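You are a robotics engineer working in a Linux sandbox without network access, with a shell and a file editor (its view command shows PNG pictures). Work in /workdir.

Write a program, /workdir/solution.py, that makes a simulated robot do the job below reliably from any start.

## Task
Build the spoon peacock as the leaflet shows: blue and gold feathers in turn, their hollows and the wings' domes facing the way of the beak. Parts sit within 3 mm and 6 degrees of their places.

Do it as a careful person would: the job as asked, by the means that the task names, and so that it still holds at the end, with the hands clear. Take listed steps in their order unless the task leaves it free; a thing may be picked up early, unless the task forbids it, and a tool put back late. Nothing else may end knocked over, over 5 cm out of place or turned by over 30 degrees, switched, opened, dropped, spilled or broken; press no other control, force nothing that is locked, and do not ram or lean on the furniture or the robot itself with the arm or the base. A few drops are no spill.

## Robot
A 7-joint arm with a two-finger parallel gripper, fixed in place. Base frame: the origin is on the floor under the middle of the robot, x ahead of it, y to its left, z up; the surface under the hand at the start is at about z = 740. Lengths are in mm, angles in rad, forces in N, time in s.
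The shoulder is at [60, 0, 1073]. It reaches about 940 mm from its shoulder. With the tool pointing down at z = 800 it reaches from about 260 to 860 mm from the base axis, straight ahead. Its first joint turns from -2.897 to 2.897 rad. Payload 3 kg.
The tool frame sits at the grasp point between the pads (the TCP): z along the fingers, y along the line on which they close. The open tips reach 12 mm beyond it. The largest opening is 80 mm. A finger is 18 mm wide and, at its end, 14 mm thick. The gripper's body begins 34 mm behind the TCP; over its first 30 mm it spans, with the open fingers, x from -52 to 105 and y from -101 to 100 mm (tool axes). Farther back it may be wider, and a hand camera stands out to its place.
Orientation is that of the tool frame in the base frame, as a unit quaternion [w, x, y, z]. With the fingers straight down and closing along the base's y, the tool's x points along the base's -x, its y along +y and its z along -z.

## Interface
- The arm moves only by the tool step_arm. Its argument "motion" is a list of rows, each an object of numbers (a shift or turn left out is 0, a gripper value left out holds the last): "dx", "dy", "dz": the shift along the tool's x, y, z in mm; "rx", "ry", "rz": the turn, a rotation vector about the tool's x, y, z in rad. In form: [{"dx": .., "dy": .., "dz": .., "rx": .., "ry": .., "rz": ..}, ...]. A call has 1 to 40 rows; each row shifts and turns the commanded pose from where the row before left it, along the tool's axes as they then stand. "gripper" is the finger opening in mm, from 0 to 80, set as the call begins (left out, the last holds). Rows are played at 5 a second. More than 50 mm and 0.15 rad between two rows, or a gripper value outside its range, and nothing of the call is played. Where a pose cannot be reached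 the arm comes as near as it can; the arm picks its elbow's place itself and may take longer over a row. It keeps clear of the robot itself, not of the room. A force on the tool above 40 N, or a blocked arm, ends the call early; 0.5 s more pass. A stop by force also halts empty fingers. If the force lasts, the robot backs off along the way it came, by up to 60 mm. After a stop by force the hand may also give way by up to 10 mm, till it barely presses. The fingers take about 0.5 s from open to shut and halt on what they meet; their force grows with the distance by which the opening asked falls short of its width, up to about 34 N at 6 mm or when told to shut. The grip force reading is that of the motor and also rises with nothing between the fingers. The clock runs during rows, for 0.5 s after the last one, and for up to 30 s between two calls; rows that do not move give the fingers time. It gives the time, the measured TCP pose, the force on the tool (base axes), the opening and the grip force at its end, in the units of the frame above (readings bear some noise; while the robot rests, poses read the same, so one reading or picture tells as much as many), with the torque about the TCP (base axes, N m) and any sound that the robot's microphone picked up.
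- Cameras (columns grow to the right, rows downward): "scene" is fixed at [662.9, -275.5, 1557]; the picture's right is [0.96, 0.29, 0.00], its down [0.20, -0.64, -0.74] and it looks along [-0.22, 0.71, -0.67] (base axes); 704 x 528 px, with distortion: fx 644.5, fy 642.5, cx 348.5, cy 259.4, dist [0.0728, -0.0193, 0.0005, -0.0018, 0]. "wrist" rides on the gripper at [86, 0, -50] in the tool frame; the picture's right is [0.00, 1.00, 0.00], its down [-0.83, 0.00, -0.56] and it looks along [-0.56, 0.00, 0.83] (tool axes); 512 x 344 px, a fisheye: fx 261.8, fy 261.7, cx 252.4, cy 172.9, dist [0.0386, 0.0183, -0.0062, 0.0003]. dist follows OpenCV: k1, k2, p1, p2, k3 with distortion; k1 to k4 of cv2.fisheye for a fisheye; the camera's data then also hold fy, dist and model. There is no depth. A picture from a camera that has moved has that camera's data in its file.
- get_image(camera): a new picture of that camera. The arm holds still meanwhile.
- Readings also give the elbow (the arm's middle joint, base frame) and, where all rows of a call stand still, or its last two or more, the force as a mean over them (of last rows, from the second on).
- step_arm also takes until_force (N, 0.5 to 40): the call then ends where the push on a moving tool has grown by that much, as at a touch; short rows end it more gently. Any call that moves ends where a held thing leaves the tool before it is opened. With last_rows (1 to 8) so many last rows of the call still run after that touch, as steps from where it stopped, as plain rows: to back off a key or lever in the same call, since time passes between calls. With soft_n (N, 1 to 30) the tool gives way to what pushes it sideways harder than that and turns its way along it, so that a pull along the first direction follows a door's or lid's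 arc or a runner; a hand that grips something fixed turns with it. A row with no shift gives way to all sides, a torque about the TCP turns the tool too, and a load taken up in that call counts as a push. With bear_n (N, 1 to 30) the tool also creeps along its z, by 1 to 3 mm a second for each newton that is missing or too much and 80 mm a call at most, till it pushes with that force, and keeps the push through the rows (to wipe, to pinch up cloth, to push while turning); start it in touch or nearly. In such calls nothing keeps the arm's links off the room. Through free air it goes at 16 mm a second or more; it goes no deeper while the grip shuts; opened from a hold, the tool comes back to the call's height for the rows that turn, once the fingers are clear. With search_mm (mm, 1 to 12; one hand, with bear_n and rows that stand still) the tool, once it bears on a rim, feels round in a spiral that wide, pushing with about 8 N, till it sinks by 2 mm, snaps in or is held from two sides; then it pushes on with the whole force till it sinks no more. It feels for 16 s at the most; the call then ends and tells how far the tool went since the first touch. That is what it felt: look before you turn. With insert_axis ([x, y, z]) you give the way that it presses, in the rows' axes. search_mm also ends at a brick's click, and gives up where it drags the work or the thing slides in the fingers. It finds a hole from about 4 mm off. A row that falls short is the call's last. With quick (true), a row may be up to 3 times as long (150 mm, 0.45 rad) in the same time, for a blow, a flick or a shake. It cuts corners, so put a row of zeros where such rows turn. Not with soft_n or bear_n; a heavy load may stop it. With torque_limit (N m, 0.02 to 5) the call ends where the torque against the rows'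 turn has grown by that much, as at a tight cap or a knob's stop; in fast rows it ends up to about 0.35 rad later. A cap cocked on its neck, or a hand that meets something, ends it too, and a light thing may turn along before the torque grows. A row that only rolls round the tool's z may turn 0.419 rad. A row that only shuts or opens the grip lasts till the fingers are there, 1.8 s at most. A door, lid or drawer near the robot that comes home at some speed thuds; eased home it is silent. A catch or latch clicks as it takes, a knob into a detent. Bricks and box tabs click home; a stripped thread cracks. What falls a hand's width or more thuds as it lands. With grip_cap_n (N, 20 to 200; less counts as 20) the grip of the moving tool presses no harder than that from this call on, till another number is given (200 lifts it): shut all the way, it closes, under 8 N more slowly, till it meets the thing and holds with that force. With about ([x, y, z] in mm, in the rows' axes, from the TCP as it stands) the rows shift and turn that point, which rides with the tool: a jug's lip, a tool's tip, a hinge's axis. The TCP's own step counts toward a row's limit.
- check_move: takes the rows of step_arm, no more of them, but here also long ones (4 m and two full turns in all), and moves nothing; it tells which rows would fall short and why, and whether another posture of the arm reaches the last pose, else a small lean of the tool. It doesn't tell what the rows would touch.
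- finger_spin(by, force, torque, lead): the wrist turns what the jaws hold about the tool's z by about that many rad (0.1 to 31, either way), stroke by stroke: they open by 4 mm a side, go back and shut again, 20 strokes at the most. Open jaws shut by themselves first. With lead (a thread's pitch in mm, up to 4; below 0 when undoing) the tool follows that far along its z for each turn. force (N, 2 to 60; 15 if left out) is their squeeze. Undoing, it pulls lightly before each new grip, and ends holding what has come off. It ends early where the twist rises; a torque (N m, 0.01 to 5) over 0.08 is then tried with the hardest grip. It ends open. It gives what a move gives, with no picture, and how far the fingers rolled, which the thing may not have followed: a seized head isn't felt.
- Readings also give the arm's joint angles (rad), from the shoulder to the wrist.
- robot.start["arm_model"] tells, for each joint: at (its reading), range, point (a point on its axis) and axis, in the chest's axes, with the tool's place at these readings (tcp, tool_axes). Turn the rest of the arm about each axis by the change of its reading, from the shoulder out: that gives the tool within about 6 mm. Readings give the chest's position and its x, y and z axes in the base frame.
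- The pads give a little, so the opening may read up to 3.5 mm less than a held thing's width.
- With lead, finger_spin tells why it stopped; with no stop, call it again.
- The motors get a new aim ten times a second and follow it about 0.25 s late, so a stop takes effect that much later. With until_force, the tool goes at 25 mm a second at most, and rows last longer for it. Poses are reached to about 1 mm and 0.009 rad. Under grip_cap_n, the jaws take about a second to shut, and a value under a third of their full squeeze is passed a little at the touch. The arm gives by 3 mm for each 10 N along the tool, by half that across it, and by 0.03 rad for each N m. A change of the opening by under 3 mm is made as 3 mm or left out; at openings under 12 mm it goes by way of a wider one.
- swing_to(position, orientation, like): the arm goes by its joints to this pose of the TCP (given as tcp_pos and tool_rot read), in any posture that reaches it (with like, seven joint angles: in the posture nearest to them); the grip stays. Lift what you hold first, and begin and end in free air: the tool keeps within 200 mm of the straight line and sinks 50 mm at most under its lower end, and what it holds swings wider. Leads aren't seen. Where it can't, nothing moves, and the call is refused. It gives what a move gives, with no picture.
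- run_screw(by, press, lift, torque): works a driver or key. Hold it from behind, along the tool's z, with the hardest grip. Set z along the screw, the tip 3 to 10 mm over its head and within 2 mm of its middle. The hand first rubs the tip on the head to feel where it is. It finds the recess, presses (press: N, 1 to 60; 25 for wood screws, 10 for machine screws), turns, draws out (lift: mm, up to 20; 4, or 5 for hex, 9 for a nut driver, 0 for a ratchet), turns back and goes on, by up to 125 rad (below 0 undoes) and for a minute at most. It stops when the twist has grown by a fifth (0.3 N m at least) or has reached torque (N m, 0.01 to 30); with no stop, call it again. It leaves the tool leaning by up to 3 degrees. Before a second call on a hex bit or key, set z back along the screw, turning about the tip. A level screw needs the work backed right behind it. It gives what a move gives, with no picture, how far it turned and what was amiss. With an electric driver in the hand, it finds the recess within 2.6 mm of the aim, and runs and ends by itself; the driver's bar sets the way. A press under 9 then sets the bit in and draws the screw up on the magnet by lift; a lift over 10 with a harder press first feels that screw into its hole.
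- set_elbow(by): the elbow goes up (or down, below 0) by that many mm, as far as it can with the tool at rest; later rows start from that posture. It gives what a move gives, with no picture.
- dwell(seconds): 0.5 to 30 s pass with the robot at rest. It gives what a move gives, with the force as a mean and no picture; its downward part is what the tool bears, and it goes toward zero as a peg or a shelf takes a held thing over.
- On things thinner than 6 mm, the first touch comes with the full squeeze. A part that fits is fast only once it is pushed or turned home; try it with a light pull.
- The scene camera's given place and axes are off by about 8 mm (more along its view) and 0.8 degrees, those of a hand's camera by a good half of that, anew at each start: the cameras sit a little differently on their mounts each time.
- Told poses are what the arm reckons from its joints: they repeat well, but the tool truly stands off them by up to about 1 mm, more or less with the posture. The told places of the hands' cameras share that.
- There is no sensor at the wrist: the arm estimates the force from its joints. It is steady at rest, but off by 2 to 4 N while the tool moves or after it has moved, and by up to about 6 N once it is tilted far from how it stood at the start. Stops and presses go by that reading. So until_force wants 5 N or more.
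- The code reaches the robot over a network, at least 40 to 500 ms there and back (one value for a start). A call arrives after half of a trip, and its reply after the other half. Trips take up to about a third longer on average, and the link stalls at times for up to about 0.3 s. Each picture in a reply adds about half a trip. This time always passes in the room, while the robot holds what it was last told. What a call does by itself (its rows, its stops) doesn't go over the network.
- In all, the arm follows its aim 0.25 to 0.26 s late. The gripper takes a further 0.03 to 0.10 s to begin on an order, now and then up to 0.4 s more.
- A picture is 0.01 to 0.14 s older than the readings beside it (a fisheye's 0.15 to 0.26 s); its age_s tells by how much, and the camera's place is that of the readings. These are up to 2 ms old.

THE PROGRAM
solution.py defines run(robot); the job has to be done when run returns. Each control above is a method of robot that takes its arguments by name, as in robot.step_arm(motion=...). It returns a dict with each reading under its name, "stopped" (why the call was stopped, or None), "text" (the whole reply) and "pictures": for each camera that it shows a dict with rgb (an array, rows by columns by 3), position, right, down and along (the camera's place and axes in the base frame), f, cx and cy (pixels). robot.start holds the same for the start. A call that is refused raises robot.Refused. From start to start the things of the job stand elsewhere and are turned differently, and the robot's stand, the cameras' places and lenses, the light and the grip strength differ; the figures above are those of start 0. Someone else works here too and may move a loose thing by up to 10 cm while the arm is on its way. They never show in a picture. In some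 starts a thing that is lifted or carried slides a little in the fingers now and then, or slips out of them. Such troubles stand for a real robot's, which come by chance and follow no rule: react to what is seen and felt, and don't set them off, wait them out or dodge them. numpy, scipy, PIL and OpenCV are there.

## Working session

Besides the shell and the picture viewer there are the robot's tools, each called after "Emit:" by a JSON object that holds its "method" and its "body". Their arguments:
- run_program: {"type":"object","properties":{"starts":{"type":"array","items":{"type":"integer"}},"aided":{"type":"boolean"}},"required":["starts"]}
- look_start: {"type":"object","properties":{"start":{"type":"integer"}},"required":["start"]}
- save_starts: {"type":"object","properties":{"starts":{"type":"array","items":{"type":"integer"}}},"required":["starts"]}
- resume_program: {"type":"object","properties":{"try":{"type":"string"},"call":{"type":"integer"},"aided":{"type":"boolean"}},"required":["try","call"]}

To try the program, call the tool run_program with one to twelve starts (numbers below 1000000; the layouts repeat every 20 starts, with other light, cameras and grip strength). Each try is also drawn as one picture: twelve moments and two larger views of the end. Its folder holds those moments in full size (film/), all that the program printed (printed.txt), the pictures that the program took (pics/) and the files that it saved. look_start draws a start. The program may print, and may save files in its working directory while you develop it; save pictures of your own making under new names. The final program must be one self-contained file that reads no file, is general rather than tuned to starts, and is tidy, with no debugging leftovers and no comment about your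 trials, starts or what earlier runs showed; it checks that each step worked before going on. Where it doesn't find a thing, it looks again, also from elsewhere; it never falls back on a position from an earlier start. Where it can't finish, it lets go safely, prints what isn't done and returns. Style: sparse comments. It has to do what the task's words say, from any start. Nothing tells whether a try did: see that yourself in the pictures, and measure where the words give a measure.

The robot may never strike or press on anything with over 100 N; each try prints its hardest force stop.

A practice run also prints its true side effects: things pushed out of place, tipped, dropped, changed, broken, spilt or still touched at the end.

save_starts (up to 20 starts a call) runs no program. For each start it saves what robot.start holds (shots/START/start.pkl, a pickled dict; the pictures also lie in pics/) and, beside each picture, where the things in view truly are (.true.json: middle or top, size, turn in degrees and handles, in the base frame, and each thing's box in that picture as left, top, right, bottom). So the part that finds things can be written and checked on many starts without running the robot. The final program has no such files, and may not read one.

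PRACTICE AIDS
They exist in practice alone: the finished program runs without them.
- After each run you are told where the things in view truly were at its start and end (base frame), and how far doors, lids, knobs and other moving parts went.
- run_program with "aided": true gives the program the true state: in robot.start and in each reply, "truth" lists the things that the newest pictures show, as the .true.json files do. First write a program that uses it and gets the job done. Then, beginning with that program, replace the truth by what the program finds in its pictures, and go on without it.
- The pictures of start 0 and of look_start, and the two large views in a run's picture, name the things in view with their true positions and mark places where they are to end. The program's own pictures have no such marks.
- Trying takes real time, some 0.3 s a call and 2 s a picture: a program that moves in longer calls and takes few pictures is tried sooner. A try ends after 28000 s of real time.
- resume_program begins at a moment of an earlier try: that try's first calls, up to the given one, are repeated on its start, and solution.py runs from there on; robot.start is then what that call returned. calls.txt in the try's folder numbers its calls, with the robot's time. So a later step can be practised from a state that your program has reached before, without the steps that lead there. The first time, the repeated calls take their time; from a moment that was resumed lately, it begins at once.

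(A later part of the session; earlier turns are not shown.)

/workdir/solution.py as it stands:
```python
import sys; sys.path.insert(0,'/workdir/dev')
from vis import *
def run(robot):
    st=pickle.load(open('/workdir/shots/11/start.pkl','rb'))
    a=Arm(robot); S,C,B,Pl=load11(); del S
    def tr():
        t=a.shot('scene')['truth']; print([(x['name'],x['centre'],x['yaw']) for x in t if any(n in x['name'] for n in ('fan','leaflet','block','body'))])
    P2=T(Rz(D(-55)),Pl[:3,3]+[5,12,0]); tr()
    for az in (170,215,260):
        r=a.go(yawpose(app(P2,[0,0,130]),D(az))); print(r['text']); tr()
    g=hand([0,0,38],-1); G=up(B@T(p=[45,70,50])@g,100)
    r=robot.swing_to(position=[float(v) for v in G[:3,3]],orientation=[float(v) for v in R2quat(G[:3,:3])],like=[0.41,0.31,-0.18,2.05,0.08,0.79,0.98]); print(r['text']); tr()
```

View /workdir/v/a.png

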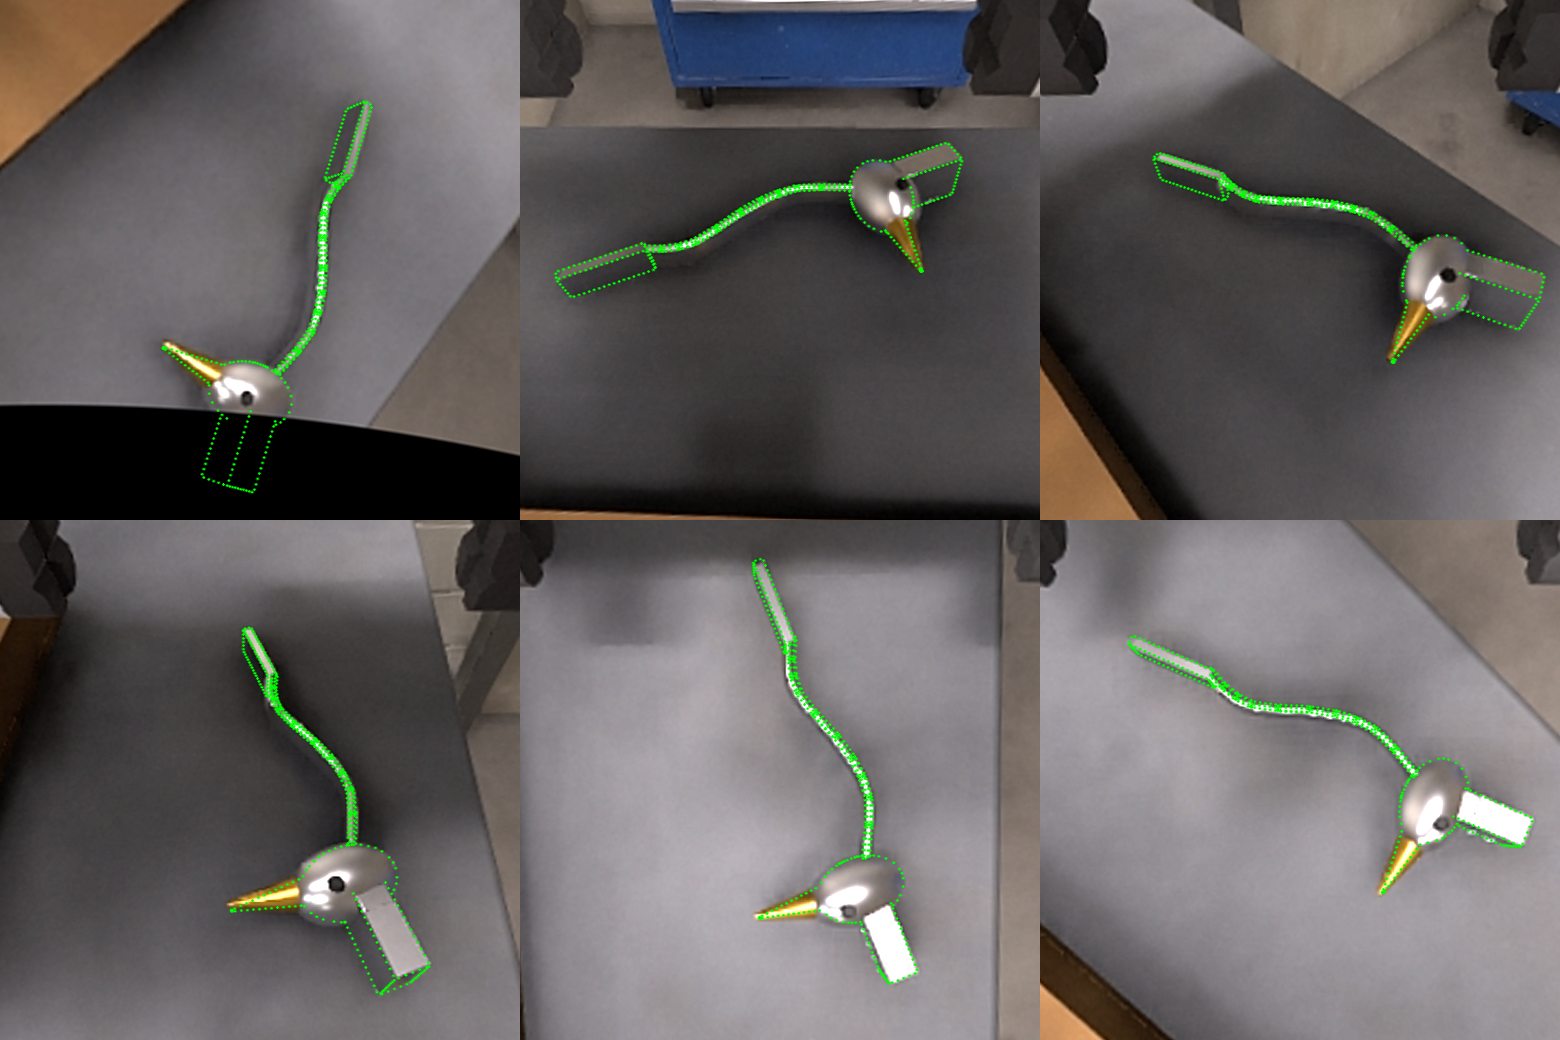

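```bash
mkdir -p /workdir/src && cd /workdir && cat > src/a_geometry.py <<'EOF'
"""Builds the spoon peacock.

Lengths are in mm and angles in degrees, except for joint angles and rotation vectors.
Poses are 4x4 matrices. In the frame of every part, z is up and the beak's way is -y.
"""
import itertools

import cv2
import numpy as np
from scipy.spatial import ConvexHull, cKDTree
from scipy.spatial.transform import Rotation

EYE = np.eye(4)


class Trouble(Exception):
    """A step did not work."""


# ---------------------------------------------------------------- geometry

def unit(v):
    v = np.asarray(v, float)
    return v / np.maximum(np.linalg.norm(v, axis=-1, keepdims=True), 1e-12)


def frame(rotation=EYE[:3, :3], position=(0, 0, 0)):
    pose = np.eye(4)
    pose[:3, :3], pose[:3, 3] = rotation, position
    return pose


def shift(x=0, y=0, z=0):
    return frame(position=(x, y, z))


def turn(vector):
    return frame(Rotation.from_rotvec(vector).as_matrix())


def rx(angle):
    return turn([np.radians(angle), 0, 0])


def ry(angle):
    return turn([0, np.radians(angle), 0])


def rz(angle):
    return turn([0, 0, np.radians(angle)])


def inv(pose):
    return frame(pose[:3, :3].T, -pose[:3, :3].T @ pose[:3, 3])


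def apply(pose, points):
    return np.asarray(points, float) @ pose[:3, :3].T + pose[:3, 3]


def rotvec(poses):
    return Rotation.from_matrix(poses[..., :3, :3]).as_rotvec()


def twist(x):
    """Pose from a shift and a rotation vector in degrees."""
    return shift(*x[:3]) @ turn(np.radians(x[3:]))


def untwist(pose):
    return np.r_[pose[:3, 3], np.degrees(rotvec(pose))]


def bearing(v):
    return np.degrees(np.arctan2(v[1], v[0]))


def raised(pose, height):
    return shift(z=height) @ pose


def line(a, b, step, angle):
    """Poses from a (left out) to b, at most step and angle apart."""
    d, w = b[:3, 3] - a[:3, 3], rotvec(inv(a) @ b)
    n = int(np.ceil(max(np.linalg.norm(d) / step, np.degrees(np.linalg.norm(w)) / angle, 1)))
    return [shift(*(d * t)) @ a @ turn(w * t) for t in np.arange(1, n + 1) / n]


def hand(point, yaw, lean=0):
    """Tool pointing down at point, its camera toward yaw and its body leaning toward the camera."""
    return shift(*point) @ rz(yaw) @ ry(lean) @ rx(180)
EOF
cat > src/b_shapes.py <<'EOF'


# ---------------------------------------------------------------- shapes

def box(x, y, z):
    """Corners of a box; a single number is a half width."""
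    return np.array(list(itertools.product(*[(-s, s) if np.isscalar(s) else s for s in (x, y, z)])), float)


def lathe(profile, n=20):
    angles = np.arange(n) * 2 * np.pi / n
    return np.array([(r * np.cos(a), r * np.sin(a), z) for r, z in profile for a in angles])


def egg(radii, centre, n=20):
    h = np.linspace(-np.pi / 2, np.pi / 2, n // 2 + 1)
    return lathe(zip(np.cos(h) + 1e-3, np.sin(h)), n) * radii + centre


def rod(a, b, radius, end_radius=None, n=8):
    axis = np.subtract(b, a)
    z = unit(axis)
    x = unit(np.cross(z, [0.3, 0.5, 0.8]))
    profile = [(radius, 0), (end_radius or radius, np.linalg.norm(axis))]
    return apply(frame(np.c_[x, np.cross(z, x), z], a), lathe(profile, n))


def bowl(width, taper, length, centre, rim, depth):
    t = np.arange(28) * 2 * np.pi / 28
    outline = np.c_[width * np.sin(t) * (1 - taper * np.cos(t)), 0 * t, length * np.cos(t)]
    return np.vstack([outline * np.cos(a) + (0, rim + depth * np.sin(a), centre)
                      for a in np.radians([0, 20, 40, 60, 80])])


class Shape:
    """A union of convex solids: its edges serve the eye, its skin the clearance checks."""

    def __init__(self, solids, edge_step=1.5, skin_step=4.0):
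        self.corners = np.vstack(solids)
        self.faces, edges, skin = [], [], []
        for index, solid in enumerate(solids):
            hull = ConvexHull(solid)
            planes = hull.equations
            self.faces.append(planes[np.unique(planes.round(4), axis=0, return_index=True)[1]])
            for face, (triangle, neighbours) in enumerate(zip(hull.simplices, hull.neighbors)):
                skin.append(self.fill(solid[triangle], skin_step))
                for k, other in enumerate(neighbours):
                    if other > face and planes[face, :3] @ planes[other, :3] < 0.99999:
                        a, b = solid[np.delete(triangle, k)]
                        length = np.linalg.norm(b - a)
                        n = max(1, round(length / edge_step))
                        edges += [np.r_[a + (b - a) * (i + 0.5) / n, unit(b - a), planes[face, :3],
                                        planes[other, :3], length / n, index] for i in range(n)]
        edges = np.array(edges)
        for index, planes in enumerate(self.faces):
            outside = (edges[:, :3] @ planes[:, :3].T + planes[:, 3]).max(1) > -0.02
            edges = edges[outside | (edges[:, 13] == index)]
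        self.points, self.tangents, self.left, self.right = np.split(edges[:, :12], 4, axis=1)
        self.lengths, self.owner = edges[:, 12], edges[:, 13]
        self.crease = (self.left * self.right).sum(1) < 0.6
        skin = np.vstack([self.corners] + skin)
        self.skin = skin[np.unique((skin / skin_step).round(), axis=0, return_index=True)[1]]
        self.balls = [(s.mean(0), np.linalg.norm(s - s.mean(0), axis=1).max()) for s in solids]

    @staticmethod
    def fill(triangle, step):
        n = int(np.linalg.norm(triangle - np.roll(triangle, 1, 0), axis=1).max() / step) + 1
        i, j = np.triu_indices(n + 1)
        return np.c_[i, j - i, n - j] / n @ triangle

    def hides(self, points, eye, owner=None):
        hidden = np.zeros(len(points), bool)
        sight = unit(points - eye)
        for index, (planes, (centre, radius)) in enumerate(zip(self.faces, self.balls)):
            near = np.linalg.norm(np.cross(sight, centre - eye), axis=1) < radius
            near = np.flatnonzero(near if owner is None else near & (owner != index))
            a = points[near] @ planes[:, :3].T + planes[:, 3] + 0.05
            b = planes[:, :3] @ eye + planes[:, 3] + 0.05
            t = a / np.where(a == b, 1e-9, a - b)
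            hidden[near] |= np.where(b < a, t, 0).max(1, initial=0) < np.where(b > a, t, 1).min(1, initial=1)
        return hidden

    def outline(self, eye):
        """Indices of the edge points that show from eye."""
        sight = unit(eye - self.points)
        a, b = (self.left * sight).sum(1), (self.right * sight).sum(1)
        shown = np.flatnonzero(((a > 0) != (b > 0)) | (self.crease & (a > 0.1) & (b > 0.1)))
        return shown[~self.hides(self.points[shown], eye, self.owner[shown])]


def make_shapes():
    def tang(length):
        return box(4, 1.2, (0, length))

    def socket(pose, length):
        return apply(pose, box(6.3, 3.45, (-length, 0)))

    fan_rim = [(54.6 * np.sin(a), y, 54.6 * np.cos(a))
               for a in np.radians(np.arange(-63, 64, 18)) for y in (-3.85, 3.85)]
    spine = list(zip((0.6, -1.5, -2.4, -2.3, -0.4, 2.3, 3.9, 4.4, 4.1, 1.8, -1.8),
                     (21, 25, 29, 33, 39, 46, 52, 57, 62, 68, 75)))
    pins = [lathe([(3, 28), (3, 79), (2, 80)]) + (x, -16, 0) for x in (-12, 12)]
    return {
        "leaflet": Shape([apply(rx(60), box(210, (0, 297), (-1, 0))), box(210, (0, 150), (0, 1))], 12, 14),
        "block": Shape([box(105, 100, (0, 20))], 5, 9),
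        "rack": Shape([box(100, 65, (0, 20))], 5, 9),
        "plinth": Shape([box(69.55, 54.55, (0, 27.6)), box(5, (33, 43), (28, 68))] + pins, 2.5, 6),
        "fan": Shape([np.array(fan_rim + [(0, -3.85, -4.8), (0, 3.85, -4.8)]), box(7.3, 7.3, (-28, 2.4))]),
        "feather": Shape([np.vstack([tang(20), box(2.35, 1.2, (90, 91))]), bowl(14, 0.16, 24, 112, -0.5, 6.3)]),
        "tube": Shape([lathe([(5.85, 0), (5.85, 34)])]),
        "body": Shape([egg((23, 34.8, 18), (0, 0, 36.2), 28), socket(shift(0, -21.9, 70), 24)]
                      + [socket(shift(28.3 * s, 12.1, 62.5) @ ry(45 * s), 24) for s in (-1, 1)]
                      + [lathe([(5.5, 0), (5.5, 25)]) + (x, 0, 0) for x in (-12, 12)]),
        "wing": Shape([tang(25), bowl(18.1, 0.15, 29, 53, 0.5, -8.3)]),
        "neck": Shape([tang(21), egg((8, 10.5, 7.3), (0, -5.2, 81.4)), socket(shift(0, -4, 102), 17),
                       rod((0, -13, 80.4), (0, -29.7, 79.2), 3.1, 0.3)]
                      + [rod((x, *a), (x, *b), 0.85, n=6) for a, b in zip(spine, spine[1:]) for x in (-2.4, 2.4)]),
        "crest": Shape([tang(28)] + [s for x, z in ((-11, 46), (0, 48), (11, 46))
                                     for s in (egg(2.5, (x, 0, z), 10), rod((x / 5, 0, 27), (x, 0, z), 1.1))], 1.0, 3),
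    }


class Thing:
    """A shape whose pose is kept relative to what carries it."""

    def __init__(self, name, shape, parent=None, local=EYE):
        self.name, self.shape, self.parent, self.local = name, shape, parent, local

    @property
    def pose(self):
        return self.local if self.parent is None else self.parent.pose @ self.local

    @pose.setter
    def pose(self, pose):
        self.local = pose if self.parent is None else inv(self.parent.pose) @ pose

    def rest_on(self, parent):
        pose, self.parent = self.pose, parent
        self.pose = pose

    def rides(self, other):
        return self is other or (isinstance(self.parent, Thing) and self.parent.rides(other))
EOF
cat > src/c_arm.py <<'EOF'


# ---------------------------------------------------------------- arm

def hand_boxes(opening):
    """Lower and upper corners of boxes round the hand, in the tool frame."""
    h = opening / 2
    boxes = [((-20, -103, -64), (20, 103, -34)), ((-31, -104, -122), (31, 104, -64)),
             ((-53, -18, -81), (-20, 18, -41)), ((75, -16, -84), (114, 16, -41)), ((20, -8, -104), (90, 8, -62)),
             ((-47, -92, -160), (47, 47, -105))]
    for near, far, low, high in ((h, h + 14.5, -8, 12), (h + 4, h + 20, -15, -8), (h + 10, h + 27, -34, -15)):
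        boxes += [((-9.5, near, low), (9.5, far, high)), ((-9.5, -far, low), (9.5, -near, high))]
    return np.array(boxes, float)


class Chain:
    """Kinematics of the arm, for many postures at once."""

    def __init__(self, start):
        model, chest = start["arm_model"], np.array(start["chest position"])
        self.zero = np.array(model["at"])
        self.low, self.high = np.array(model["range"]).T
        self.points, self.axes = np.array(model["point"]) + chest, unit(model["axis"])
        axes = Rotation.from_matrix(np.array(model["tool_axes"]).T).as_matrix()
        self.tool = frame(axes, np.array(model["tcp"]) + chest)

    def forward(self, q):
        pose = np.tile(EYE, (len(q), 1, 1))
        axes, points = [], []
        for angle, axis, point in zip((q - self.zero).T, self.axes, self.points):
            axes.append(pose[:, :3, :3] @ axis)
            points.append(pose[:, :3, :3] @ point + pose[:, :3, 3])
            cross = np.cross(np.eye(3), axis)
            step = np.tile(EYE, (len(q), 1, 1))
            step[:, :3, :3] += np.sin(angle)[:, None, None] * cross + (1 - np.cos(angle))[:, None, None] * cross @ cross
            step[:, :3, 3] = point - step[:, :3, :3] @ point
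            pose = pose @ step
        return pose @ self.tool, np.stack(axes, 1), np.stack(points, 1)

    def solve(self, goals, seeds):
        """Elbow-up postures near the seeds, and how much room each leaves (below 0: out of reach)."""
        q = np.array(np.broadcast_to(seeds, (len(goals), 7)))
        for iteration in range(30):
            pose, axes, points = self.forward(q)
            error = np.c_[(goals[:, :3, 3] - pose[:, :3, 3]) / 300, rotvec(goals @ pose.transpose(0, 2, 1))]
            jac = np.concatenate([np.cross(axes, pose[:, None, :3, 3] - points) / 300, axes], 2)
            inverse = jac @ np.linalg.inv(jac.transpose(0, 2, 1) @ jac + 1e-3 * np.eye(6))
            wish = -((2 * q - self.low - self.high) / (self.high - self.low)) ** 9
            wish[:, 2] -= 0.5 * q[:, 2]
            wish = wish[..., None] * (iteration < 24)
            step = (wish + inverse @ (error[..., None] - jac.transpose(0, 2, 1) @ wish))[..., 0]
            q = np.clip(q + step / np.maximum(1, np.abs(step).max(1, keepdims=True) / 0.4), self.low, self.high)
        room = np.minimum(q - self.low, self.high - q).min(1)
        room = np.minimum(room, np.minimum(q[:, 3] - 0.5, 2 * np.hypot(q[:, 5], q[:, 4] / 8)))
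        return q, np.where(np.linalg.norm(error, axis=1) < 0.004, room, -1)

    def postures(self, goals):
        """The roomiest posture for each goal."""
        goals = np.array(goals)
        azimuth = np.arctan2(goals[:, 1, 3], goals[:, 0, 3] - self.points[0, 0])
        roll = (azimuth + np.pi - np.arctan2(goals[:, 1, 0], goals[:, 0, 0]) + 3.9) % (2 * np.pi) - 3.9
        seeds = np.tile([0, 0.2, 0, 2.0, 0, 0.9, 0], (len(goals), 1))
        seeds[:, 0], seeds[:, 6] = azimuth, roll
        return self.solve(goals, seeds)


class Room:
    """What stands on the table."""

    def __init__(self, table):
        self.table, self.things = table, []

    def cloud(self, skip=()):
        clouds = [apply(t.pose, t.shape.skin) for t in self.things if t not in skip]
        return np.vstack(clouds + [np.zeros((1, 3))])

    def clearance(self, poses, opening, cloud, joints=None, load=None):
        """Per pose, the least gap from the hand, the forearm and the load to the cloud and the table."""
        boxes = hand_boxes(opening)
        if load is not None:
            boxes = np.concatenate([boxes, [[load.min(0), load.max(0)]]])
        middle, half = boxes.mean(1), (boxes[:, 1] - boxes[:, 0]) / 2
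        gaps = []
        for k, pose in enumerate(poses):
            gap = (apply(pose, middle)[:, 2] - half @ np.abs(pose[2, :3])).min() - self.table
            local = apply(inv(pose), cloud)
            local = local[((local > boxes.min((0, 1)) - 60) & (local < boxes.max((0, 1)) + 60)).all(1)]
            outside = np.maximum(np.abs(local[:, None] - middle) - half, 0)
            gap = min(gap, np.sqrt((outside ** 2).sum(2).min(initial=3600)))
            if joints is not None:
                elbow, wrist = joints[k, 3], joints[k, 5]
                balls = np.array([apply(pose, (0, 0, -185)), apply(pose, (0, 0, -235)), wrist,
                                  0.8 * wrist + 0.2 * elbow, 0.55 * wrist + 0.45 * elbow])
                high = cloud[cloud[:, 2] > balls[:, 2].min() - 130]
                reach = np.linalg.norm(high[:, None] - balls, axis=2).min(initial=130)
                gap = min(gap, min(reach, balls[:, 2].min() - self.table) - 65)
            gaps.append(gap)
        return np.array(gaps)


class Arm:
    """Moves the tool, and keeps track of the commanded pose."""

    def __init__(self, robot, room):
        self.robot, self.room, self.chain = robot, room, Chain(robot.start)
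        self.reading = robot.start
        self.aim = self.pose
        self.held = None

    @property
    def pose(self):
        w, x, y, z = self.reading["tool_rot"]
        return frame(Rotation.from_quat([x, y, z, w]).as_matrix(), self.reading["tcp_pos"])

    @property
    def opening(self):
        return self.reading["opening"]

    @property
    def force(self):
        return np.array(self.reading["force"])

    def play(self, poses, **options):
        """Goes through the poses, a row each. Returns whether the last one was reached."""
        for first in range(0, len(poses), 40):
            rows = []
            for pose in poses[first:first + 40]:
                step = inv(self.aim) @ pose
                rows.append(dict(zip(("dx", "dy", "dz", "rx", "ry", "rz"), map(float, np.r_[step[:3, 3], rotvec(step)]))))
                self.aim = pose
            self.reading = self.robot.step_arm(motion=rows, **options)
            if self.reading["stopped"] or "out of reach" in self.reading["text"]:
                self.aim = self.pose
                return False
        return True

    def go(self, *goals, step=30, angle=6, **options):
        """Straight lines, with a rest at each goal."""
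        poses, last = [], self.aim
        for goal in goals:
            poses += line(last, goal, step, angle) + [goal]
            last = goal
        return self.play(poses, **options)

    def grip(self, opening):
        self.play([self.aim] * 3, gripper=float(opening))
        return self.opening

    def settle(self, goal, point=(0, 0, 0), tolerance=0.25):
        """Corrects the aim until a point that rides with the tool is where the goal puts it."""
        for _ in range(6):
            error = apply(goal, point) - apply(self.pose, point)
            if np.linalg.norm(error) < tolerance:
                break
            self.play([shift(*np.clip(error, -5, 5)) @ self.aim] * 2)

    def carried(self):
        return [t for t in self.room.things if self.held is not None and t.rides(self.held)]

    def route(self, goal):
        """Poses along a clear way to the goal: up, across by the joints, and down."""
        start, carried = self.aim, self.carried()
        cloud = self.room.cloud(carried)
        load = np.vstack([apply(inv(self.pose) @ t.pose, t.shape.corners) for t in carried]) if carried else None
        ends = self.room.clearance([start, goal], self.opening, cloud, load=load)
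        q_start = self.chain.solve(start[None], self.reading["joint angles"])[0][0]
        q_goal, room = self.chain.postures([goal])
        if room[0] < 0.02:
            raise Trouble("a pose is out of reach")
        lowest = min(start[2, 3], goal[2, 3])
        for height in lowest + np.array([0, 30, 60, 100, 140, 190, 240, 300, 370]):
            tops = np.array([raised(pose, max(0, height - pose[2, 3])) for pose in (start, goal)])
            q, room = self.chain.solve(tops, np.array([q_start, q_goal[0]]))
            if room.min() < 0:
                continue
            n = int(np.abs(q[1] - q[0]).max() / 0.04) + 2
            poses, _, joints = self.chain.forward(np.linspace(q[0], q[1], n))
            across = self.room.clearance(poses, self.opening, cloud, joints, load)
            away = np.linalg.norm(poses[:, None, :3, 3] - tops[:, :3, 3], axis=2) + np.c_[np.arange(n), np.arange(n)[::-1]]
            if (across < np.minimum(25, (0.7 * ends + 0.15 * away).min(1))).any():
                continue
            if all(self.room.clearance(line(pose, top, 10, 5), self.opening, cloud, load=load).min() >= min(15, 0.7 * gap)
                   for pose, top, gap in zip((start, goal), tops, ends)):
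                return tops[0], list(poses[1:-1]) + [tops[1]], q_goal[0]
        raise Trouble("no clear way")

    def travel(self, goal, **options):
        top, across, posture = self.route(goal)
        step, angle = (45, 8) if self.held is None else (32, 6)
        poses = [] if np.allclose(top, self.aim) else line(self.aim, top, step, angle) + [top]
        last = top
        for pose, after in zip(across, across[1:] + [None]):
            if after is None or len(line(last, after, step, angle)) > 1:
                poses += line(last, pose, step, angle)
                last = pose
        poses += [last] if np.allclose(last, goal) else [last] + line(last, goal, step, angle) + [goal]
        if not self.play(poses, **options):
            raise Trouble("the arm was stopped on its way")
        return posture
EOF
cat > build.py <<'EOF'
import glob,sys
core=''.join(open(f).read() for f in sorted(glob.glob('/workdir/src/*.py')))
open('/workdir/dev/core.py','w').write(core)
if len(sys.argv)>1:
    extra=''.join('\n\n'+open(f).read() for f in sys.argv[1:] if f!='final')
    open('/workdir/solution.py','w').write(core+extra)
EOF
python build.py; cat > dev/t1.py <<'EOF'
import sys,time,pickle; sys.path.insert(0,'/workdir/dev')
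from core import *
np.set_printoptions(precision=2,suppress=True,linewidth=200)
t=time.time(); S=make_shapes(); print(time.time()-t,{k:(len(s.points),len(s.skin)) for k,s in S.items()})
st=pickle.load(open('/workdir/shots/11/start.pkl','rb')); ch=Chain(st)
for r in (400,500,600,700,800):
    P=shift(0,0,740)@rz(30)@shift(r)@rz(-90)
    G=[P@shift(0,38,68)@ry(a)@hand((0,0,146),yaw) for a in(-54,-36,0,36,54) for yaw in (0,180)]+[P@hand((12,-16,85),-90,l) for l in (20,45)]+[P@shift(s*28,-4,124)@ry(45*s)@hand((0,0,35),-90,l) for s in(-1,1) for l in(25,45)]
    t=time.time(); q,room=ch.postures(G); print(r,room,time.time()-t)
    if r==600: print(q)
EOF
python dev/t1.py
```

```text
0.368915319442749 {'leaflet': (436, 1155), 'block': (344, 1242), 'rack': (280, 762), 'plinth': (1500, 1354), 'fan': (470, 694), 'feather': (891, 213), 'tube': (500, 74), 'body': (3315, 864), 'wing': (849, 263), 'neck': (1438, 212), 'crest': (1020, 86)}
400 [0.33 0.11 0.26 0.07 0.18 0.18 0.2  0.2  0.26 0.26 0.02 0.02 0.13 0.14 0.09 0.1 ] 0.013104915618896484
500 [0.69 0.11 0.62 0.05 0.55 0.45 0.56 0.56 0.62 0.62 0.39 0.39 0.48 0.49 0.43 0.44] 0.012659549713134766
600 [1.11 0.11 1.03 0.1  0.96 0.48 0.97 0.97 1.02 1.03 0.78 0.78 0.86 0.87 0.82 0.82] 0.012584924697875977
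[[ 0.85  0.44 -0.    1.93 -0.47  0.91 -0.45]
 [ 1.59  0.89 -0.8   1.58 -0.12  1.37  1.97]
 [ 0.77  0.34 -0.    2.01 -0.3   0.83 -0.82]
 [ 1.54  0.58 -0.78  1.87 -0.09  1.04  1.98]
 [ 0.57  0.24  0.    2.08  0.    0.8  -1.52]
 [ 0.66  0.24 -0.09  2.08  0.03  0.8   1.6 ]
 [ 0.38  0.3   0.    2.07  0.32  0.78 -2.25]
 [ 0.39  0.3  -0.    2.07  0.32  0.78  0.89]
 [ 0.29  0.4   0.01  2.01  0.5   0.84 -2.63]
 [ 0.3   0.4   0.    2.01  0.5   0.84  0.51]
 [ 0.56  0.39  0.    2.25  0.01  0.53  0.02]
 [ 0.56  0.39  0.    2.25  0.02  0.53  0.01]
 [ 0.74  0.3  -0.    2.17 -0.47  0.76  0.73]
 [ 0.74  0.31 -0.    2.17 -0.48  0.77  0.45]
 [ 0.42  0.28  0.    2.22  0.51  0.71 -0.66]
 [ 0.42  0.28  0.    2.22  0.52  0.72 -0.38]]
700 [0.89 0.05 0.99 0.12 1.07 0.51 1.06 1.06 1.   1.   1.1  1.1  1.15 1.15 1.18 1.18] 0.01261591911315918
800 [-1.   -1.   -1.   -1.   -0.03 -1.   -1.   -1.   -1.   -1.    0.66  0.66  0.46  0.47  0.58  0.59] 0.012544631958007812
```

```bash
cd /workdir; cat > dev/exp1.py <<'EOF'
import pickle
np.set_printoptions(precision=2,suppress=True,linewidth=200)
def run(robot):
    S=make_shapes(); c=pickle.load(open('/workdir/dev/cal11.pkl','rb'))
    room=Room(740.55); a=Arm(robot,room); shots=[]
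    def add(name,parent,local,shape=None):
        t=Thing(name,S[shape or name],parent,local); room.things.append(t); return t
    block=add('block',None,c['B']@shift(z=.55)); plinth=add('plinth',None,c['Pl']@shift(z=.55))
    rack=add('rack',None,shift(293,524,740.55)@rz(-67)@shift(.72,35.05)@rz(.11))
    fan=add('fan',block,shift(45,70,50)); body=add('body',block,shift(-65,50,20))
    tubes=[add('tube',block,shift(x,5,20)) for x in(20,70)]; wings=[add('wing',block,shift(x,-70,4)@rx(2.5)) for x in(-75,-20)]
    crest=add('crest',block,shift(30,-70,4)@rx(1.5))
    gold=[add('feather',rack,shift(x,-40.4,4)@rx(-3.15)) for x in(-50,0,50)]; blue=[add('feather',rack,shift(x,39.6,4)@rx(-3.15)) for x in(-75,-25,25,75)]
    neck=add('neck',None,np.array([[-0.0903,0.914,-0.3955,714.5839],[-0.0087,-0.3978,-0.9174,64.0181],[-0.9959,-0.0794,0.0439,743.9786],[0,0,0,1.]])); neck.local=frame(Rotation.from_matrix(neck.local[:3,:3]).as_matrix(),neck.local[:3,3])
    def shot(tag,*names):
        d=robot.get_image(camera='wrist'); p=dict(d['pictures']['wrist']); p['tag']=tag; p['read']={k:v for k,v in a.reading.items() if k!='pictures'}; p['truth']=d['truth']
        p['things']=[(t.name,t.pose) for t in room.things]
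        shots.append(p); pickle.dump(shots,open('shots.pkl','wb'))
        print('  shot',len(shots)-1,tag,[(x['name'],apply(inv(plinth.pose),x['centre']).round(1).tolist(),x['yaw'],x['tilt']) for x in d['truth'] if any(n in x['name'] for n in names)])
    def rep(tag):
        r=a.reading; print(tag,r['time'],r['stopped'],'err',(inv(a.aim)@a.pose)[:3,3].round(1),'F',r['force'],'open',r['opening'],r['grasp_force'],[l for l in r['text'].split('\n') if 'sound' in l or 'hear' in l or 'click' in l])
    class H:
        @property
        def pose(s): return a.pose
    H=H()
    def travel(G):
        q=a.travel(G); print('  plan',q,'got',np.array(a.reading['joint angles']))
    def pick(t,g,opening,back,lift):
        G=t.pose@g; a.grip(opening) if abs(a.opening-opening)>2 else None
        travel(G@shift(z=-back)); a.settle(G@shift(z=-back),tolerance=.4); shot('pre '+t.name)
        print('  clear',room.clearance([G],opening,room.cloud([t])))
        a.go(G,step=10,until_force=8); a.settle(G); rep('at '+t.name); a.grip(0); rep('held'); shot('held '+t.name); t.rest_on(H); a.held=t
        a.go(raised(a.aim,lift),step=8); rep('lifted'); shot('up '+t.name,t.name)
    def put(t,seat,parent,depth,opening,tip=(0,0,0),extra=3,stop=None,back=50):
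        g=inv(t.local); over=lambda h: seat@shift(z=h)@g; pt=apply(t.local,tip)
        travel(over(depth+20)); a.go(over(depth+3),step=6); a.settle(over(depth+3),pt); shot('over '+t.name,t.name)
        print('  clear',room.clearance([over(stop or 0)],a.opening,room.cloud([t])))
        d=(seat[:3,2]*((stop if stop is not None else -extra)-depth-3))
        a.go(shift(*d)@a.aim,step=3,until_force=6); rep('in'); print('  tip in seat',apply(inv(seat)@t.pose,tip)); shot('in '+t.name,t.name)
        a.grip(opening); rep('open'); t.rest_on(parent); t.pose=seat; a.held=None; shot('let '+t.name,t.name)
        a.go(a.aim@shift(z=-back),step=12); shot('left '+t.name,t.name,'plinth')
    a.go(raised(a.aim,60))
    g=hand((0,-16,68),90); pick(plinth,g,50,100,6)
    P2=shift(489,359,740.55)@rz(-55); G=P2@inv(plinth.local)
    a.go(raised(G,6),angle=4); a.go(G,step=2); a.settle(G); plinth.rest_on(None); a.held=None; a.grip(50); a.go(raised(a.aim,100)); shot('plinth','plinth')
    pick(fan,hand((0,0,38),0),24,60,45); put(fan,plinth.pose@shift(0,38,68),plinth,28,24)
    for t,x in zip(tubes,(-12,12)):
        pick(t,hand((0,0,34),-90,20),22,50,45); put(t,plinth.pose@shift(x,-16,28),plinth,52,20,stop=35)
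    pick(body,hand((0,-21.9,66),-90,15),26,50,45); put(body,plinth.pose@shift(0,-16,62),plinth,18,26)
    for t,s in zip(wings[::-1],(1,-1)):
        pick(t,hand((0,-1,59),-90,30),41,50,30); put(t,body.pose@shift(28.3*s,12.1,62.5)@ry(45*s)@shift(z=-20),body,20,44)
    pick(neck,shift(0,-4,96)@ry(-45)@hand((0,0,5),180),24,50,30); put(neck,body.pose@shift(0,-21.9,50),body,20,24)
    pick(crest,hand((0,0,31),0),16,50,30); put(crest,neck.pose@shift(0,-4,87),neck,15,16)
    for t,ang,yaw in ((gold[2],-36,0),(gold[1],0,0),(gold[0],36,0)):
        pick(t,hand((0,2.5,116),yaw),24,60,30); shot('f2')
        a.go(raised(a.aim,120)); shot('f3','gold')
        if ang==0: put(t,fan.pose@ry(ang)@shift(z=30),fan,24,24,extra=15)
        else:
            a.go(raised(a.aim,-120)); a.go(raised(a.aim,-30),step=3,until_force=6); rep('back'); a.grip(24); t.rest_on(rack); a.held=None; a.go(raised(a.aim,60))
EOF
python build.py dev/exp1.py
```

```text
(no output)
```

Emit:
{"method": "run_program", "body": {"starts": [11], "aided": true}}

```text
start 11: the program crashed; ended at 345 s after 242 calls; force stops 2, the hardest at 43 N; side effects: peacock neck is still touched; picture: runs/010_start11/film.png
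truly, at the start (base frame, mm): peacock plinth middle [484.0, 347.0, 780.0], turned -139.0 degrees; tail fan middle [635.0, 140.0, 803.0], turned -45.0 degrees; blue feather middle [337.0, 624.0, 812.0], turned -67.0 degrees; gold feather middle [273.0, 570.0, 812.0], turned -67.0 degrees; blue feather middle [356.0, 578.0, 812.0], turned -67.0 degrees; gold feather middle [293.0, 524.0, 812.0], turned -67.0 degrees; blue feather middle [376.0, 532.0, 812.0], turned -67.0 degrees; gold feather middle [312.0, 478.0, 812.0], turned -67.0 degrees; blue feather middle [396.0, 486.0, 812.0], turned -67.0 degrees; leg tube middle [571.0, 112.0, 777.0], turned -45.0 degrees; leg tube middle [606.0, 76.0, 777.0], turned -45.0 degrees; peacock body middle [543.0, 204.0, 795.0], turned -45.0 degrees; wing middle [447.0, 123.0, 785.0], turned -45.0 degrees; wing middle [486.0, 84.0, 785.0], turned -45.0 degrees; peacock neck middle [682.0, 23.0, 747.0], turned 177.0 degrees; crest middle [524.0, 51.0, 769.0], turned -45.0 degrees
truly, at the end (base frame, mm): peacock plinth middle [489.0, 358.0, 780.0], turned -55.0 degrees; tail fan middle [520.0, 380.0, 845.0], turned -55.0 degrees; blue feather middle [337.0, 624.0, 812.0], turned -67.0 degrees; gold feather middle [273.0, 570.0, 812.0], turned -67.0 degrees; blue feather middle [356.0, 578.0, 812.0], turned -67.0 degrees; gold feather middle [293.0, 524.0, 812.0], turned -67.0 degrees; blue feather middle [376.0, 532.0, 812.0], turned -67.0 degrees; gold feather middle [312.0, 478.0, 812.0], turned -67.0 degrees; blue feather middle [396.0, 486.0, 812.0], turned -67.0 degrees; leg tube middle [469.0, 359.0, 785.0], turned -56.0 degrees; peacock body middle [476.0, 349.0, 837.0], turned -55.0 degrees; wing middle [454.0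, 392.0, 880.0], turned -55.0 degrees; wing middle [511.0, 315.0, 880.0], turned -55.0 degrees; peacock neck middle [688.0, 24.0, 776.0], turned -133.0 degrees; crest middle [526.0, 52.0, 769.0], turned -45.0 degrees; parts block middle [554.0, 123.0, 765.0], turned -45.0 degrees
29  2.23 -1.37  0.96  1.23]
  shot 42 over wing [('wing', [-59.1, -7.8, 155.2], -54.0, 44), ('wing', [46.9, -6.6, 139.5], -54.0, 49)]
  clear [0.91]
in 305.0 stopped in row 10: the force on the tool changed by as much as was asked; the commanded pose now lies on the row's line, as far along as the tool got err [0. 0. 0.] F [0.4, 0.4, 0.5] open 34.6 22.6 []
  tip in seat [-0.14  0.54  3.81]
  shot 43 in wing [('wing', [-45.5, -7.5, 141.3], -54.0, 44), ('wing', [47.7, -7.2, 139.5], -55.0, 50)]
open 306.8 None err [0.  0.1 0.1] F [0.6, 0.1, 0.1] open 43.7 0.1 []
  shot 44 let wing [('wing', [-48.3, -8.0, 139.3], -58.0, 49), ('wing', [47.7, -7.2, 139.5], -55.0, 49)]
  shot 45 left wing [('peacock plinth', [0.2, -0.1, 39.4], -55.0, 0), ('wing', [-48.0, -9.4, 139.3], -55.0, 50), ('wing', [47.7, -7.2, 139.5], -55.0, 49)]
  plan [-0.13  0.66 -0.03  1.88  0.49  0.78  1.15] got [-0.14  0.68 -0.11  1.92  1.18  0.9   0.84]
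  shot 46 pre neck []
  clear [-5.69]
at neck 340.9 None err [ 2.4  4.4 -7.6] F [2.6, -5.3, 14.4] open 22.0 2.6 []
held 341.9 stopped in row 1: the force on the tool passed its limit at 40 N (the readings are from after the stop); the commanded pose is now the measured one err [0. 0. 0.] F [-2.4, 0.6, -1.1] open 6.1 22.8 []
  shot 47 held neck []
lifted 344.2 None err [ 0.1 -0.4  0.6] F [-1.1, -0.2, -2.6] open 6.1 21.5 []
  shot 48 up neck [('peacock neck', [387.8, -30.0, 36.3], -133.0, 87)]
Traceback (most recent call last):
  File "solution.py", line 486, in run
    pick(neck,shift(0,-4,96)@ry(-45)@hand((0,0,5),180),24,50,30); put(neck,body.pose@shift(0,-21.9,50),body,20,24)
                                                                  ~~~^^^^^^^^^^^^^^^^^^^^^^^^^^^^^^^^^^^^^^^^^^^^^
  File "solution.py", line 470, in put
    travel(over(depth+20)); a.go(over(depth+3),step=6); a.settle(over(depth+3),pt); shot('over '+t.name,t.name)
    ~~~~~~^^^^^^^^^^^^^^^^
  File "solution.py", line 461, in travel
    q=a.travel(G); print('  plan',q,'got',np.array(a.reading['joint angles']))
  File "solution.py", line 421, in travel
    top, across, posture = self.route(goal)
                           ~~~~~~~~~~^^^^^^
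  File "solution.py", line 402, in route
    raise Trouble("a pose is out of reach")
<run_path>.Trouble: a pose is out of reach
```

```bash
cd /workdir; cut -c1-230 runs/010_start11/printed.txt | head -120
```

```text
  plan [ 0.71  0.23  0.    2.24  0.    0.65 -1.57] got [ 0.38  0.25  0.34  2.22 -0.13  0.69 -1.48]
  shot 0 pre plinth []
  clear [37.84]
at plinth 27.4 None err [0.3 0.2 0.5] F [-0.6, 1.0, 0.8] open 50.2 0.1 []
held 29.0 None err [0.3 0.5 0.6] F [-0.8, 0.4, 2.3] open 30.0 23.3 []
  shot 1 held plinth []
lifted 30.7 None err [0.5 0.7 3.8] F [-0.7, 0.0, -8.7] open 30.0 22.8 []
  shot 2 up plinth [('peacock plinth', [0.2, -0.7, 39.7], -139.0, 0)]
  shot 3 plinth [('peacock plinth', [-0.7, 0.4, 39.4], -55.0, 0)]
  plan [ 0.24  0.39  0.    2.04  0.    0.73 -2.11] got [-0.09  0.4   0.34  2.06 -0.19  0.71 -1.98]
  shot 4 pre fan []
  clear [41.91]
at fan 71.4 None err [0.5 0.1 0.1] F [-0.3, -0.5, 0.5] open 23.9 0.1 []
held 72.9 None err [0.5 0.4 0.3] F [-1.7, -0.5, 0.0] open 7.6 22.7 []
  shot 5 held fan []
lifted 75.4 None err [-0.2  0.9 -0.2] F [0.1, 0.5, -2.6] open 7.6 22.9 []
  shot 6 up fan [('tail fan', [261.5, -6.1, 108.0], -45.0, 0)]
  plan [ 0.69  0.39  0.    2.02  0.01  0.75 -1.5 ] got [ 0.26  0.42  0.45  2.04 -0.26  0.74 -1.33]
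  shot 7 over fan [('tail fan', [-0.9, 38.3, 111.5], -55.0, 0)]
  clear [26.14]
in 91.7 stopped in row 5: the force on the tool changed by as much as was asked; the commanded pose now lies on the row's line, as far along as the tool got err [0. 0. 0.] F [1.1, 0.9, -1.1] open 7.6 23.1 []
  tip in seat [ 0.82 -0.22 23.75]
  shot 8 in fan [('tail fan', [0.5, 38.5, 104.5], -55.0, 0)]
open 93.6 None err [ 0.1 -0.  -0. ] F [1.2, 1.0, 1.0] open 23.6 0.0 []
  shot 9 let fan [('tail fan', [0.5, 38.5, 104.5], -55.0, 0)]
  shot 10 left fan [('peacock plinth', [-0.7, 0.4, 39.4], -55.0, 0), ('tail fan', [0.5, 38.5, 104.5], -55.0, 0)]
  plan [ 0.19  0.3   0.    2.37  0.13  0.48 -0.8 ] got [-0.21  0.3   0.45  2.5   0.67  0.09 -1.24]
  shot 11 pre tube []
  clear [10.02]
at tube 111.7 None err [ 0.   0.4 -0.5] F [-1.3, -0.3, -0.9] open 23.6 0.1 []
held 113.2 None err [ 0.1  0.3 -0.5] F [-1.2, -0.3, -0.9] open 11.4 23.1 []
  shot 12 held tube []
lifted 115.8 None err [ 0.2  0.8 -0.1] F [-1.5, -0.6, -1.7] open 11.4 22.9 []
  shot 13 up tube [('leg tube', [248.3, -75.0, 81.8], -45.0, 1), ('leg tube', [298.0, -67.1, 36.9], -45.0, 0)]
  plan [ 0.72  0.3  -0.    2.24  0.    0.61  0.11] got [ 0.58  0.26  0.09  2.45 -0.37  0.09  0.41]
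  shot 14 over tube [('leg tube', [-11.5, -16.6, 98.3], -55.0, 1), ('leg tube', [298.0, -67.1, 36.9], -45.0, 0)]
  clear [5.53]
in 132.4 None err [-0.6  0.7  0.6] F [0.5, 0.4, 0.2] open 11.4 22.9 []
  tip in seat [ 0.2   0.01 33.57]
  shot 15 in tube [('leg tube', [-12.3, -16.0, 78.3], -55.0, 1), ('leg tube', [298.0, -67.1, 36.9], -45.0, 0)]
open 134.3 None err [-0.6  0.7  0.5] F [0.4, 0.3, 0.5] open 20.1 0.0 []
  shot 16 let tube [('leg tube', [-12.2, -15.9, 44.3], -56.0, 0), ('leg tube', [298.0, -67.1, 36.9], -45.0, 0)]
  shot 17 left tube [('peacock plinth', [0.2, -0.1, 39.4], -55.0, 0), ('leg tube', [-12.2, -15.9, 44.3], -56.0, 0), ('leg tube', [298.0, -67.1, 36.9], -45.0, 0)]
  plan [ 0.11  0.36  0.    2.24  0.12  0.57 -0.88] got [-0.33  0.37  0.45  2.41  0.47  0.14 -1.15]
  shot 18 pre tube []
  clear [19.68]
at tube 152.3 None err [0.4 1.6 0.1] F [-1.5, -0.1, -0.2] open 20.1 0.1 []
held 153.9 None err [0.2 1.  0.1] F [-1.3, 0.2, -0.1] open 11.4 23.4 []
  shot 19 held tube []
lifted 156.4 None err [0.3 1.  0.5] F [0.4, 0.5, -0.5] open 11.4 22.8 []
  shot 20 up tube [('leg tube', [-12.2, -15.9, 44.3], -56.0, 0), ('leg tube', [298.5, -66.4, 81.9], -45.0, 1)]
  plan [ 0.67  0.29 -0.    2.25  0.01  0.6   0.06] got [ 0.49  0.26  0.14  2.46 -0.34  0.09  0.34]
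  shot 21 over tube [('leg tube', [-12.2, -15.9, 44.3], -56.0, 0), ('leg tube', [12.1, -16.2, 99.4], -55.0, 2)]
  clear [4.91]
in 173.2 None err [-1.   0.8  0.2] F [-0.1, 0.2, -0.4] open 11.4 22.8 []
  tip in seat [ 0.1   0.18 34.33]
  shot 22 in tube [('leg tube', [-12.2, -15.9, 44.3], -56.0, 0), ('leg tube', [12.1, -16.1, 79.4], -55.0, 1)]
open 174.9 None err [-1.   0.7  0.1] F [-0.2, 0.2, -0.2] open 20.5 0.0 []
  shot 23 let tube [('leg tube', [-12.2, -15.9, 44.3], -56.0, 0), ('leg tube', [12.2, -16.0, 44.4], -55.0, 0)]
  shot 24 left tube [('peacock plinth', [0.2, -0.1, 39.4], -55.0, 0), ('leg tube', [-12.2, -15.9, 44.3], -56.0, 0), ('leg tube', [12.2, -16.0, 44.4], -55.0, 0)]
  plan [ 0.37  0.17 -0.    2.45  0.07  0.48 -0.52] got [-0.03  0.16  0.41  2.57  0.23  0.19 -0.63]
  shot 25 pre body []
  clear [14.87]
at body 198.7 None err [-0.9  1.1 -0.3] F [-0.4, -0.1, -0.3] open 26.2 0.1 []
held 200.3 None err [-0.9  1.1 -0.2] F [-0.4, -0.2, -0.4] open 12.5 23.2 []
  shot 26 held body []
lifted 203.0 None err [-0.4  1.2  0.2] F [-0.1, -0.4, -2.1] open 12.5 23.1 []
  shot 27 up body [('peacock body', [157.0, -44.9, 99.7], -45.0, 0)]
  plan [ 0.7   0.16 -0.    2.34  0.    0.6   0.09] got [ 0.31  0.14  0.37  2.48 -0.19  0.29  0.24]
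  shot 28 over body [('peacock body', [-1.0, -15.6, 117.3], -54.0, 1)]
  clear [41.19]
in 217.3 stopped in row 4: the force on the tool changed by as much as was asked; the commanded pose now lies on the row's line, as far along as the tool got err [0. 0. 0.] F [0.6, -0.3, -1.6] open 12.5 23.1 []
  tip in seat [ 0.44  0.3  16.6 ]
  shot 29 in body [('peacock body', [-0.2, -16.2, 113.3], -55.0, 1)]
open 219.3 None err [ 0.  -0.   0.1] F [0.5, -0.1, -0.8] open 26.2 0.1 []
  shot 30 let body [('peacock body', [-0.1, -16.1, 96.3], -55.0, 0)]
  shot 31 left body [('peacock plinth', [0.2, -0.1, 39.4], -55.0, 0), ('peacock body', [-0.1, -16.1, 96.3], -55.0, 0)]
  plan [ 0.18  0.08 -0.    2.72  0.25  0.27 -1.03] got [ 0.09  0.1   0.11  2.65  1.91  0.3  -2.43]
  shot 32 pre wing []
  clear [0.81]
at wing 238.7 None err [-0.1  0.  -0. ] F [-0.9, -1.4, -0.6] open 41.4 0.0 []
held 240.3 None err [-0.2  0.1 -0.1] F [-0.9, -1.4, -0.5] open 34.6 22.7 []
  shot 33 held wing []
lifted 242.5 None err [0.4 0.3 0.7] F [-0.5, -0.1, -0.1] open 34.6 23.1 []
  shot 34 up wing [('wing', [168.6, -169.1, 44.3], -45.0, 3), ('wing', [222.8, -159.8, 73.5], -45.0, 2)]
  plan [ 0.47  0.24  0.    2.19  0.5   0.77 -0.6 ] got [ 0.18  0.21  0.22  2.33  1.46  0.74 -1.23]
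  shot 35 over wing [('wing', [168.6, -169.1, 44.3], -45.0, 3), ('wing', [59.1, -6.7, 155.5], -55.0, 45)]
  clear [26.08]
in 258.9 stopped in row 9: the force on the tool changed by as much as was asked; the commanded pose now lies on the row's line, as far along as the tool got err [0. 0. 0.] F [-2.0, -0.8, 0.1] open 34.6 22.9 []
  tip in seat [-0.12  0.5   3.75]
  shot 36 in wing [('wing', [168.6, -169.1, 44.3], -45.0, 3), ('wing', [44.7, -6.3, 141.5], -55.0, 45)]
open 260.6 None err [0. 0. 0.] F [-2.4, -0.2, -0.4] open 44.8 0.0 []
  shot 37 let wing [('wing', [168.6, -169.1, 44.3], -45.0, 3), ('wing', [46.9, -6.6, 139.5], -54.0, 49)]
  shot 38 left wing [('peacock plinth', [0.2, -0.1, 39.4], -55.0, 0), ('wing', [168.6, -169.1, 44.3], -45.0, 3), ('wing', [46.9, -6.6, 139.5], -54.0, 49)]
  plan [ 0.31  0.02 -0.    2.84  0.27  0.18 -0.89] got [ 0.36  0.05 -0.02  2.72  2.13  0.28 -2.52]
  shot 39 pre wing []
  clear [27.68]
at wing 281.4 None err [ 0.5  0.8 -0.2] F [-1.9, -0.1, -0.9] open 40.7 0.1 []
held 283.0 None err [ 0.5  0.8 -0.2] F [-1.7, -0.2, -0.8] open 34.6 22.8 []
  shot 40 held wing []
lifted 285.2 None err [ 0.7  0.6 -0.4] F [-0.6, -0.2, -2.6] open 34.6 23.0 []
  shot 41 up wing [('wing', [169.3, -169.8, 74.3], -45.0, 3), ('wing', [46.9, -6.6, 139.5], -54.0, 49)]
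  plan [ 0.92  0.28 -0.    2.11 -0.46  0.85  0.73] got [ 0.76  0.28  0.29  2.23 -1.37  0.96  1.23]
  shot 42 over wing [('wing', [-59.1, -7.8, 155.2], -54.0, 44), ('wing', [46.9, -6.6, 139.5], -54.0, 49)]
  clear [0.91]
in 305.0 stopped in row 10: the force on the tool changed by as much as was asked; the commanded pose now lies on the row's line, as far along as the tool got err [0. 0. 0.] F [0.4, 0.4, 0.5] open 34.6 22.6 []
  tip in seat [-0.14  0.54  3.81]
  shot 43 in wing [('wing', [-45.5, -7.5, 141.3], -54.0, 44), ('wing', [47.7, -7.2, 139.5], -55.0, 50)]
open 306.8 None err [0.  0.1 0.1] F [0.6, 0.1, 0.1] open 43.7 0.1 []
  shot 44 let wing [('wing', [-48.3, -8.0, 139.3], -58.0, 49), ('wing', [47.7, -7.2, 139.5], -55.0, 49)]
  shot 45 left wing [('peacock plinth', [0.2, -0.1, 39.4], -55.0, 0), ('wing', [-48.0, -9.4, 139.3], -55.0, 50), ('wing', [47.7, -7.2, 139.5], -55.0, 49)]
  plan [-0.13  0.66 -0.03  1.88  0.49  0.78  1.15] got [-0.14  0.68 -0.11  1.92  1.18  0.9   0.84]
  shot 46 pre neck []
  clear [-5.69]
at neck 340.9 None err [ 2.4  4.4 -7.6] F [2.6, -5.3, 14.4] open 22.0 2.6 []
held 341.9 stopped in row 1: the force on the tool passed its limit at 40 N (the readings are from after the stop); the commanded pose is now the measured one err [0. 0. 0.] F [-2.4, 0.6, -1.1] open 6.1 22.8 []
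  shot 47 held neck []
lifted 344.2 None err [ 0.1 -0.4  0.6] F [-1.1, -0.2, -2.6] open 6.1 21.5 []
  shot 48 up neck [('peacock neck', [387.8, -30.0, 36.3], -133.0, 87)]
Traceback (most recent call last):
```

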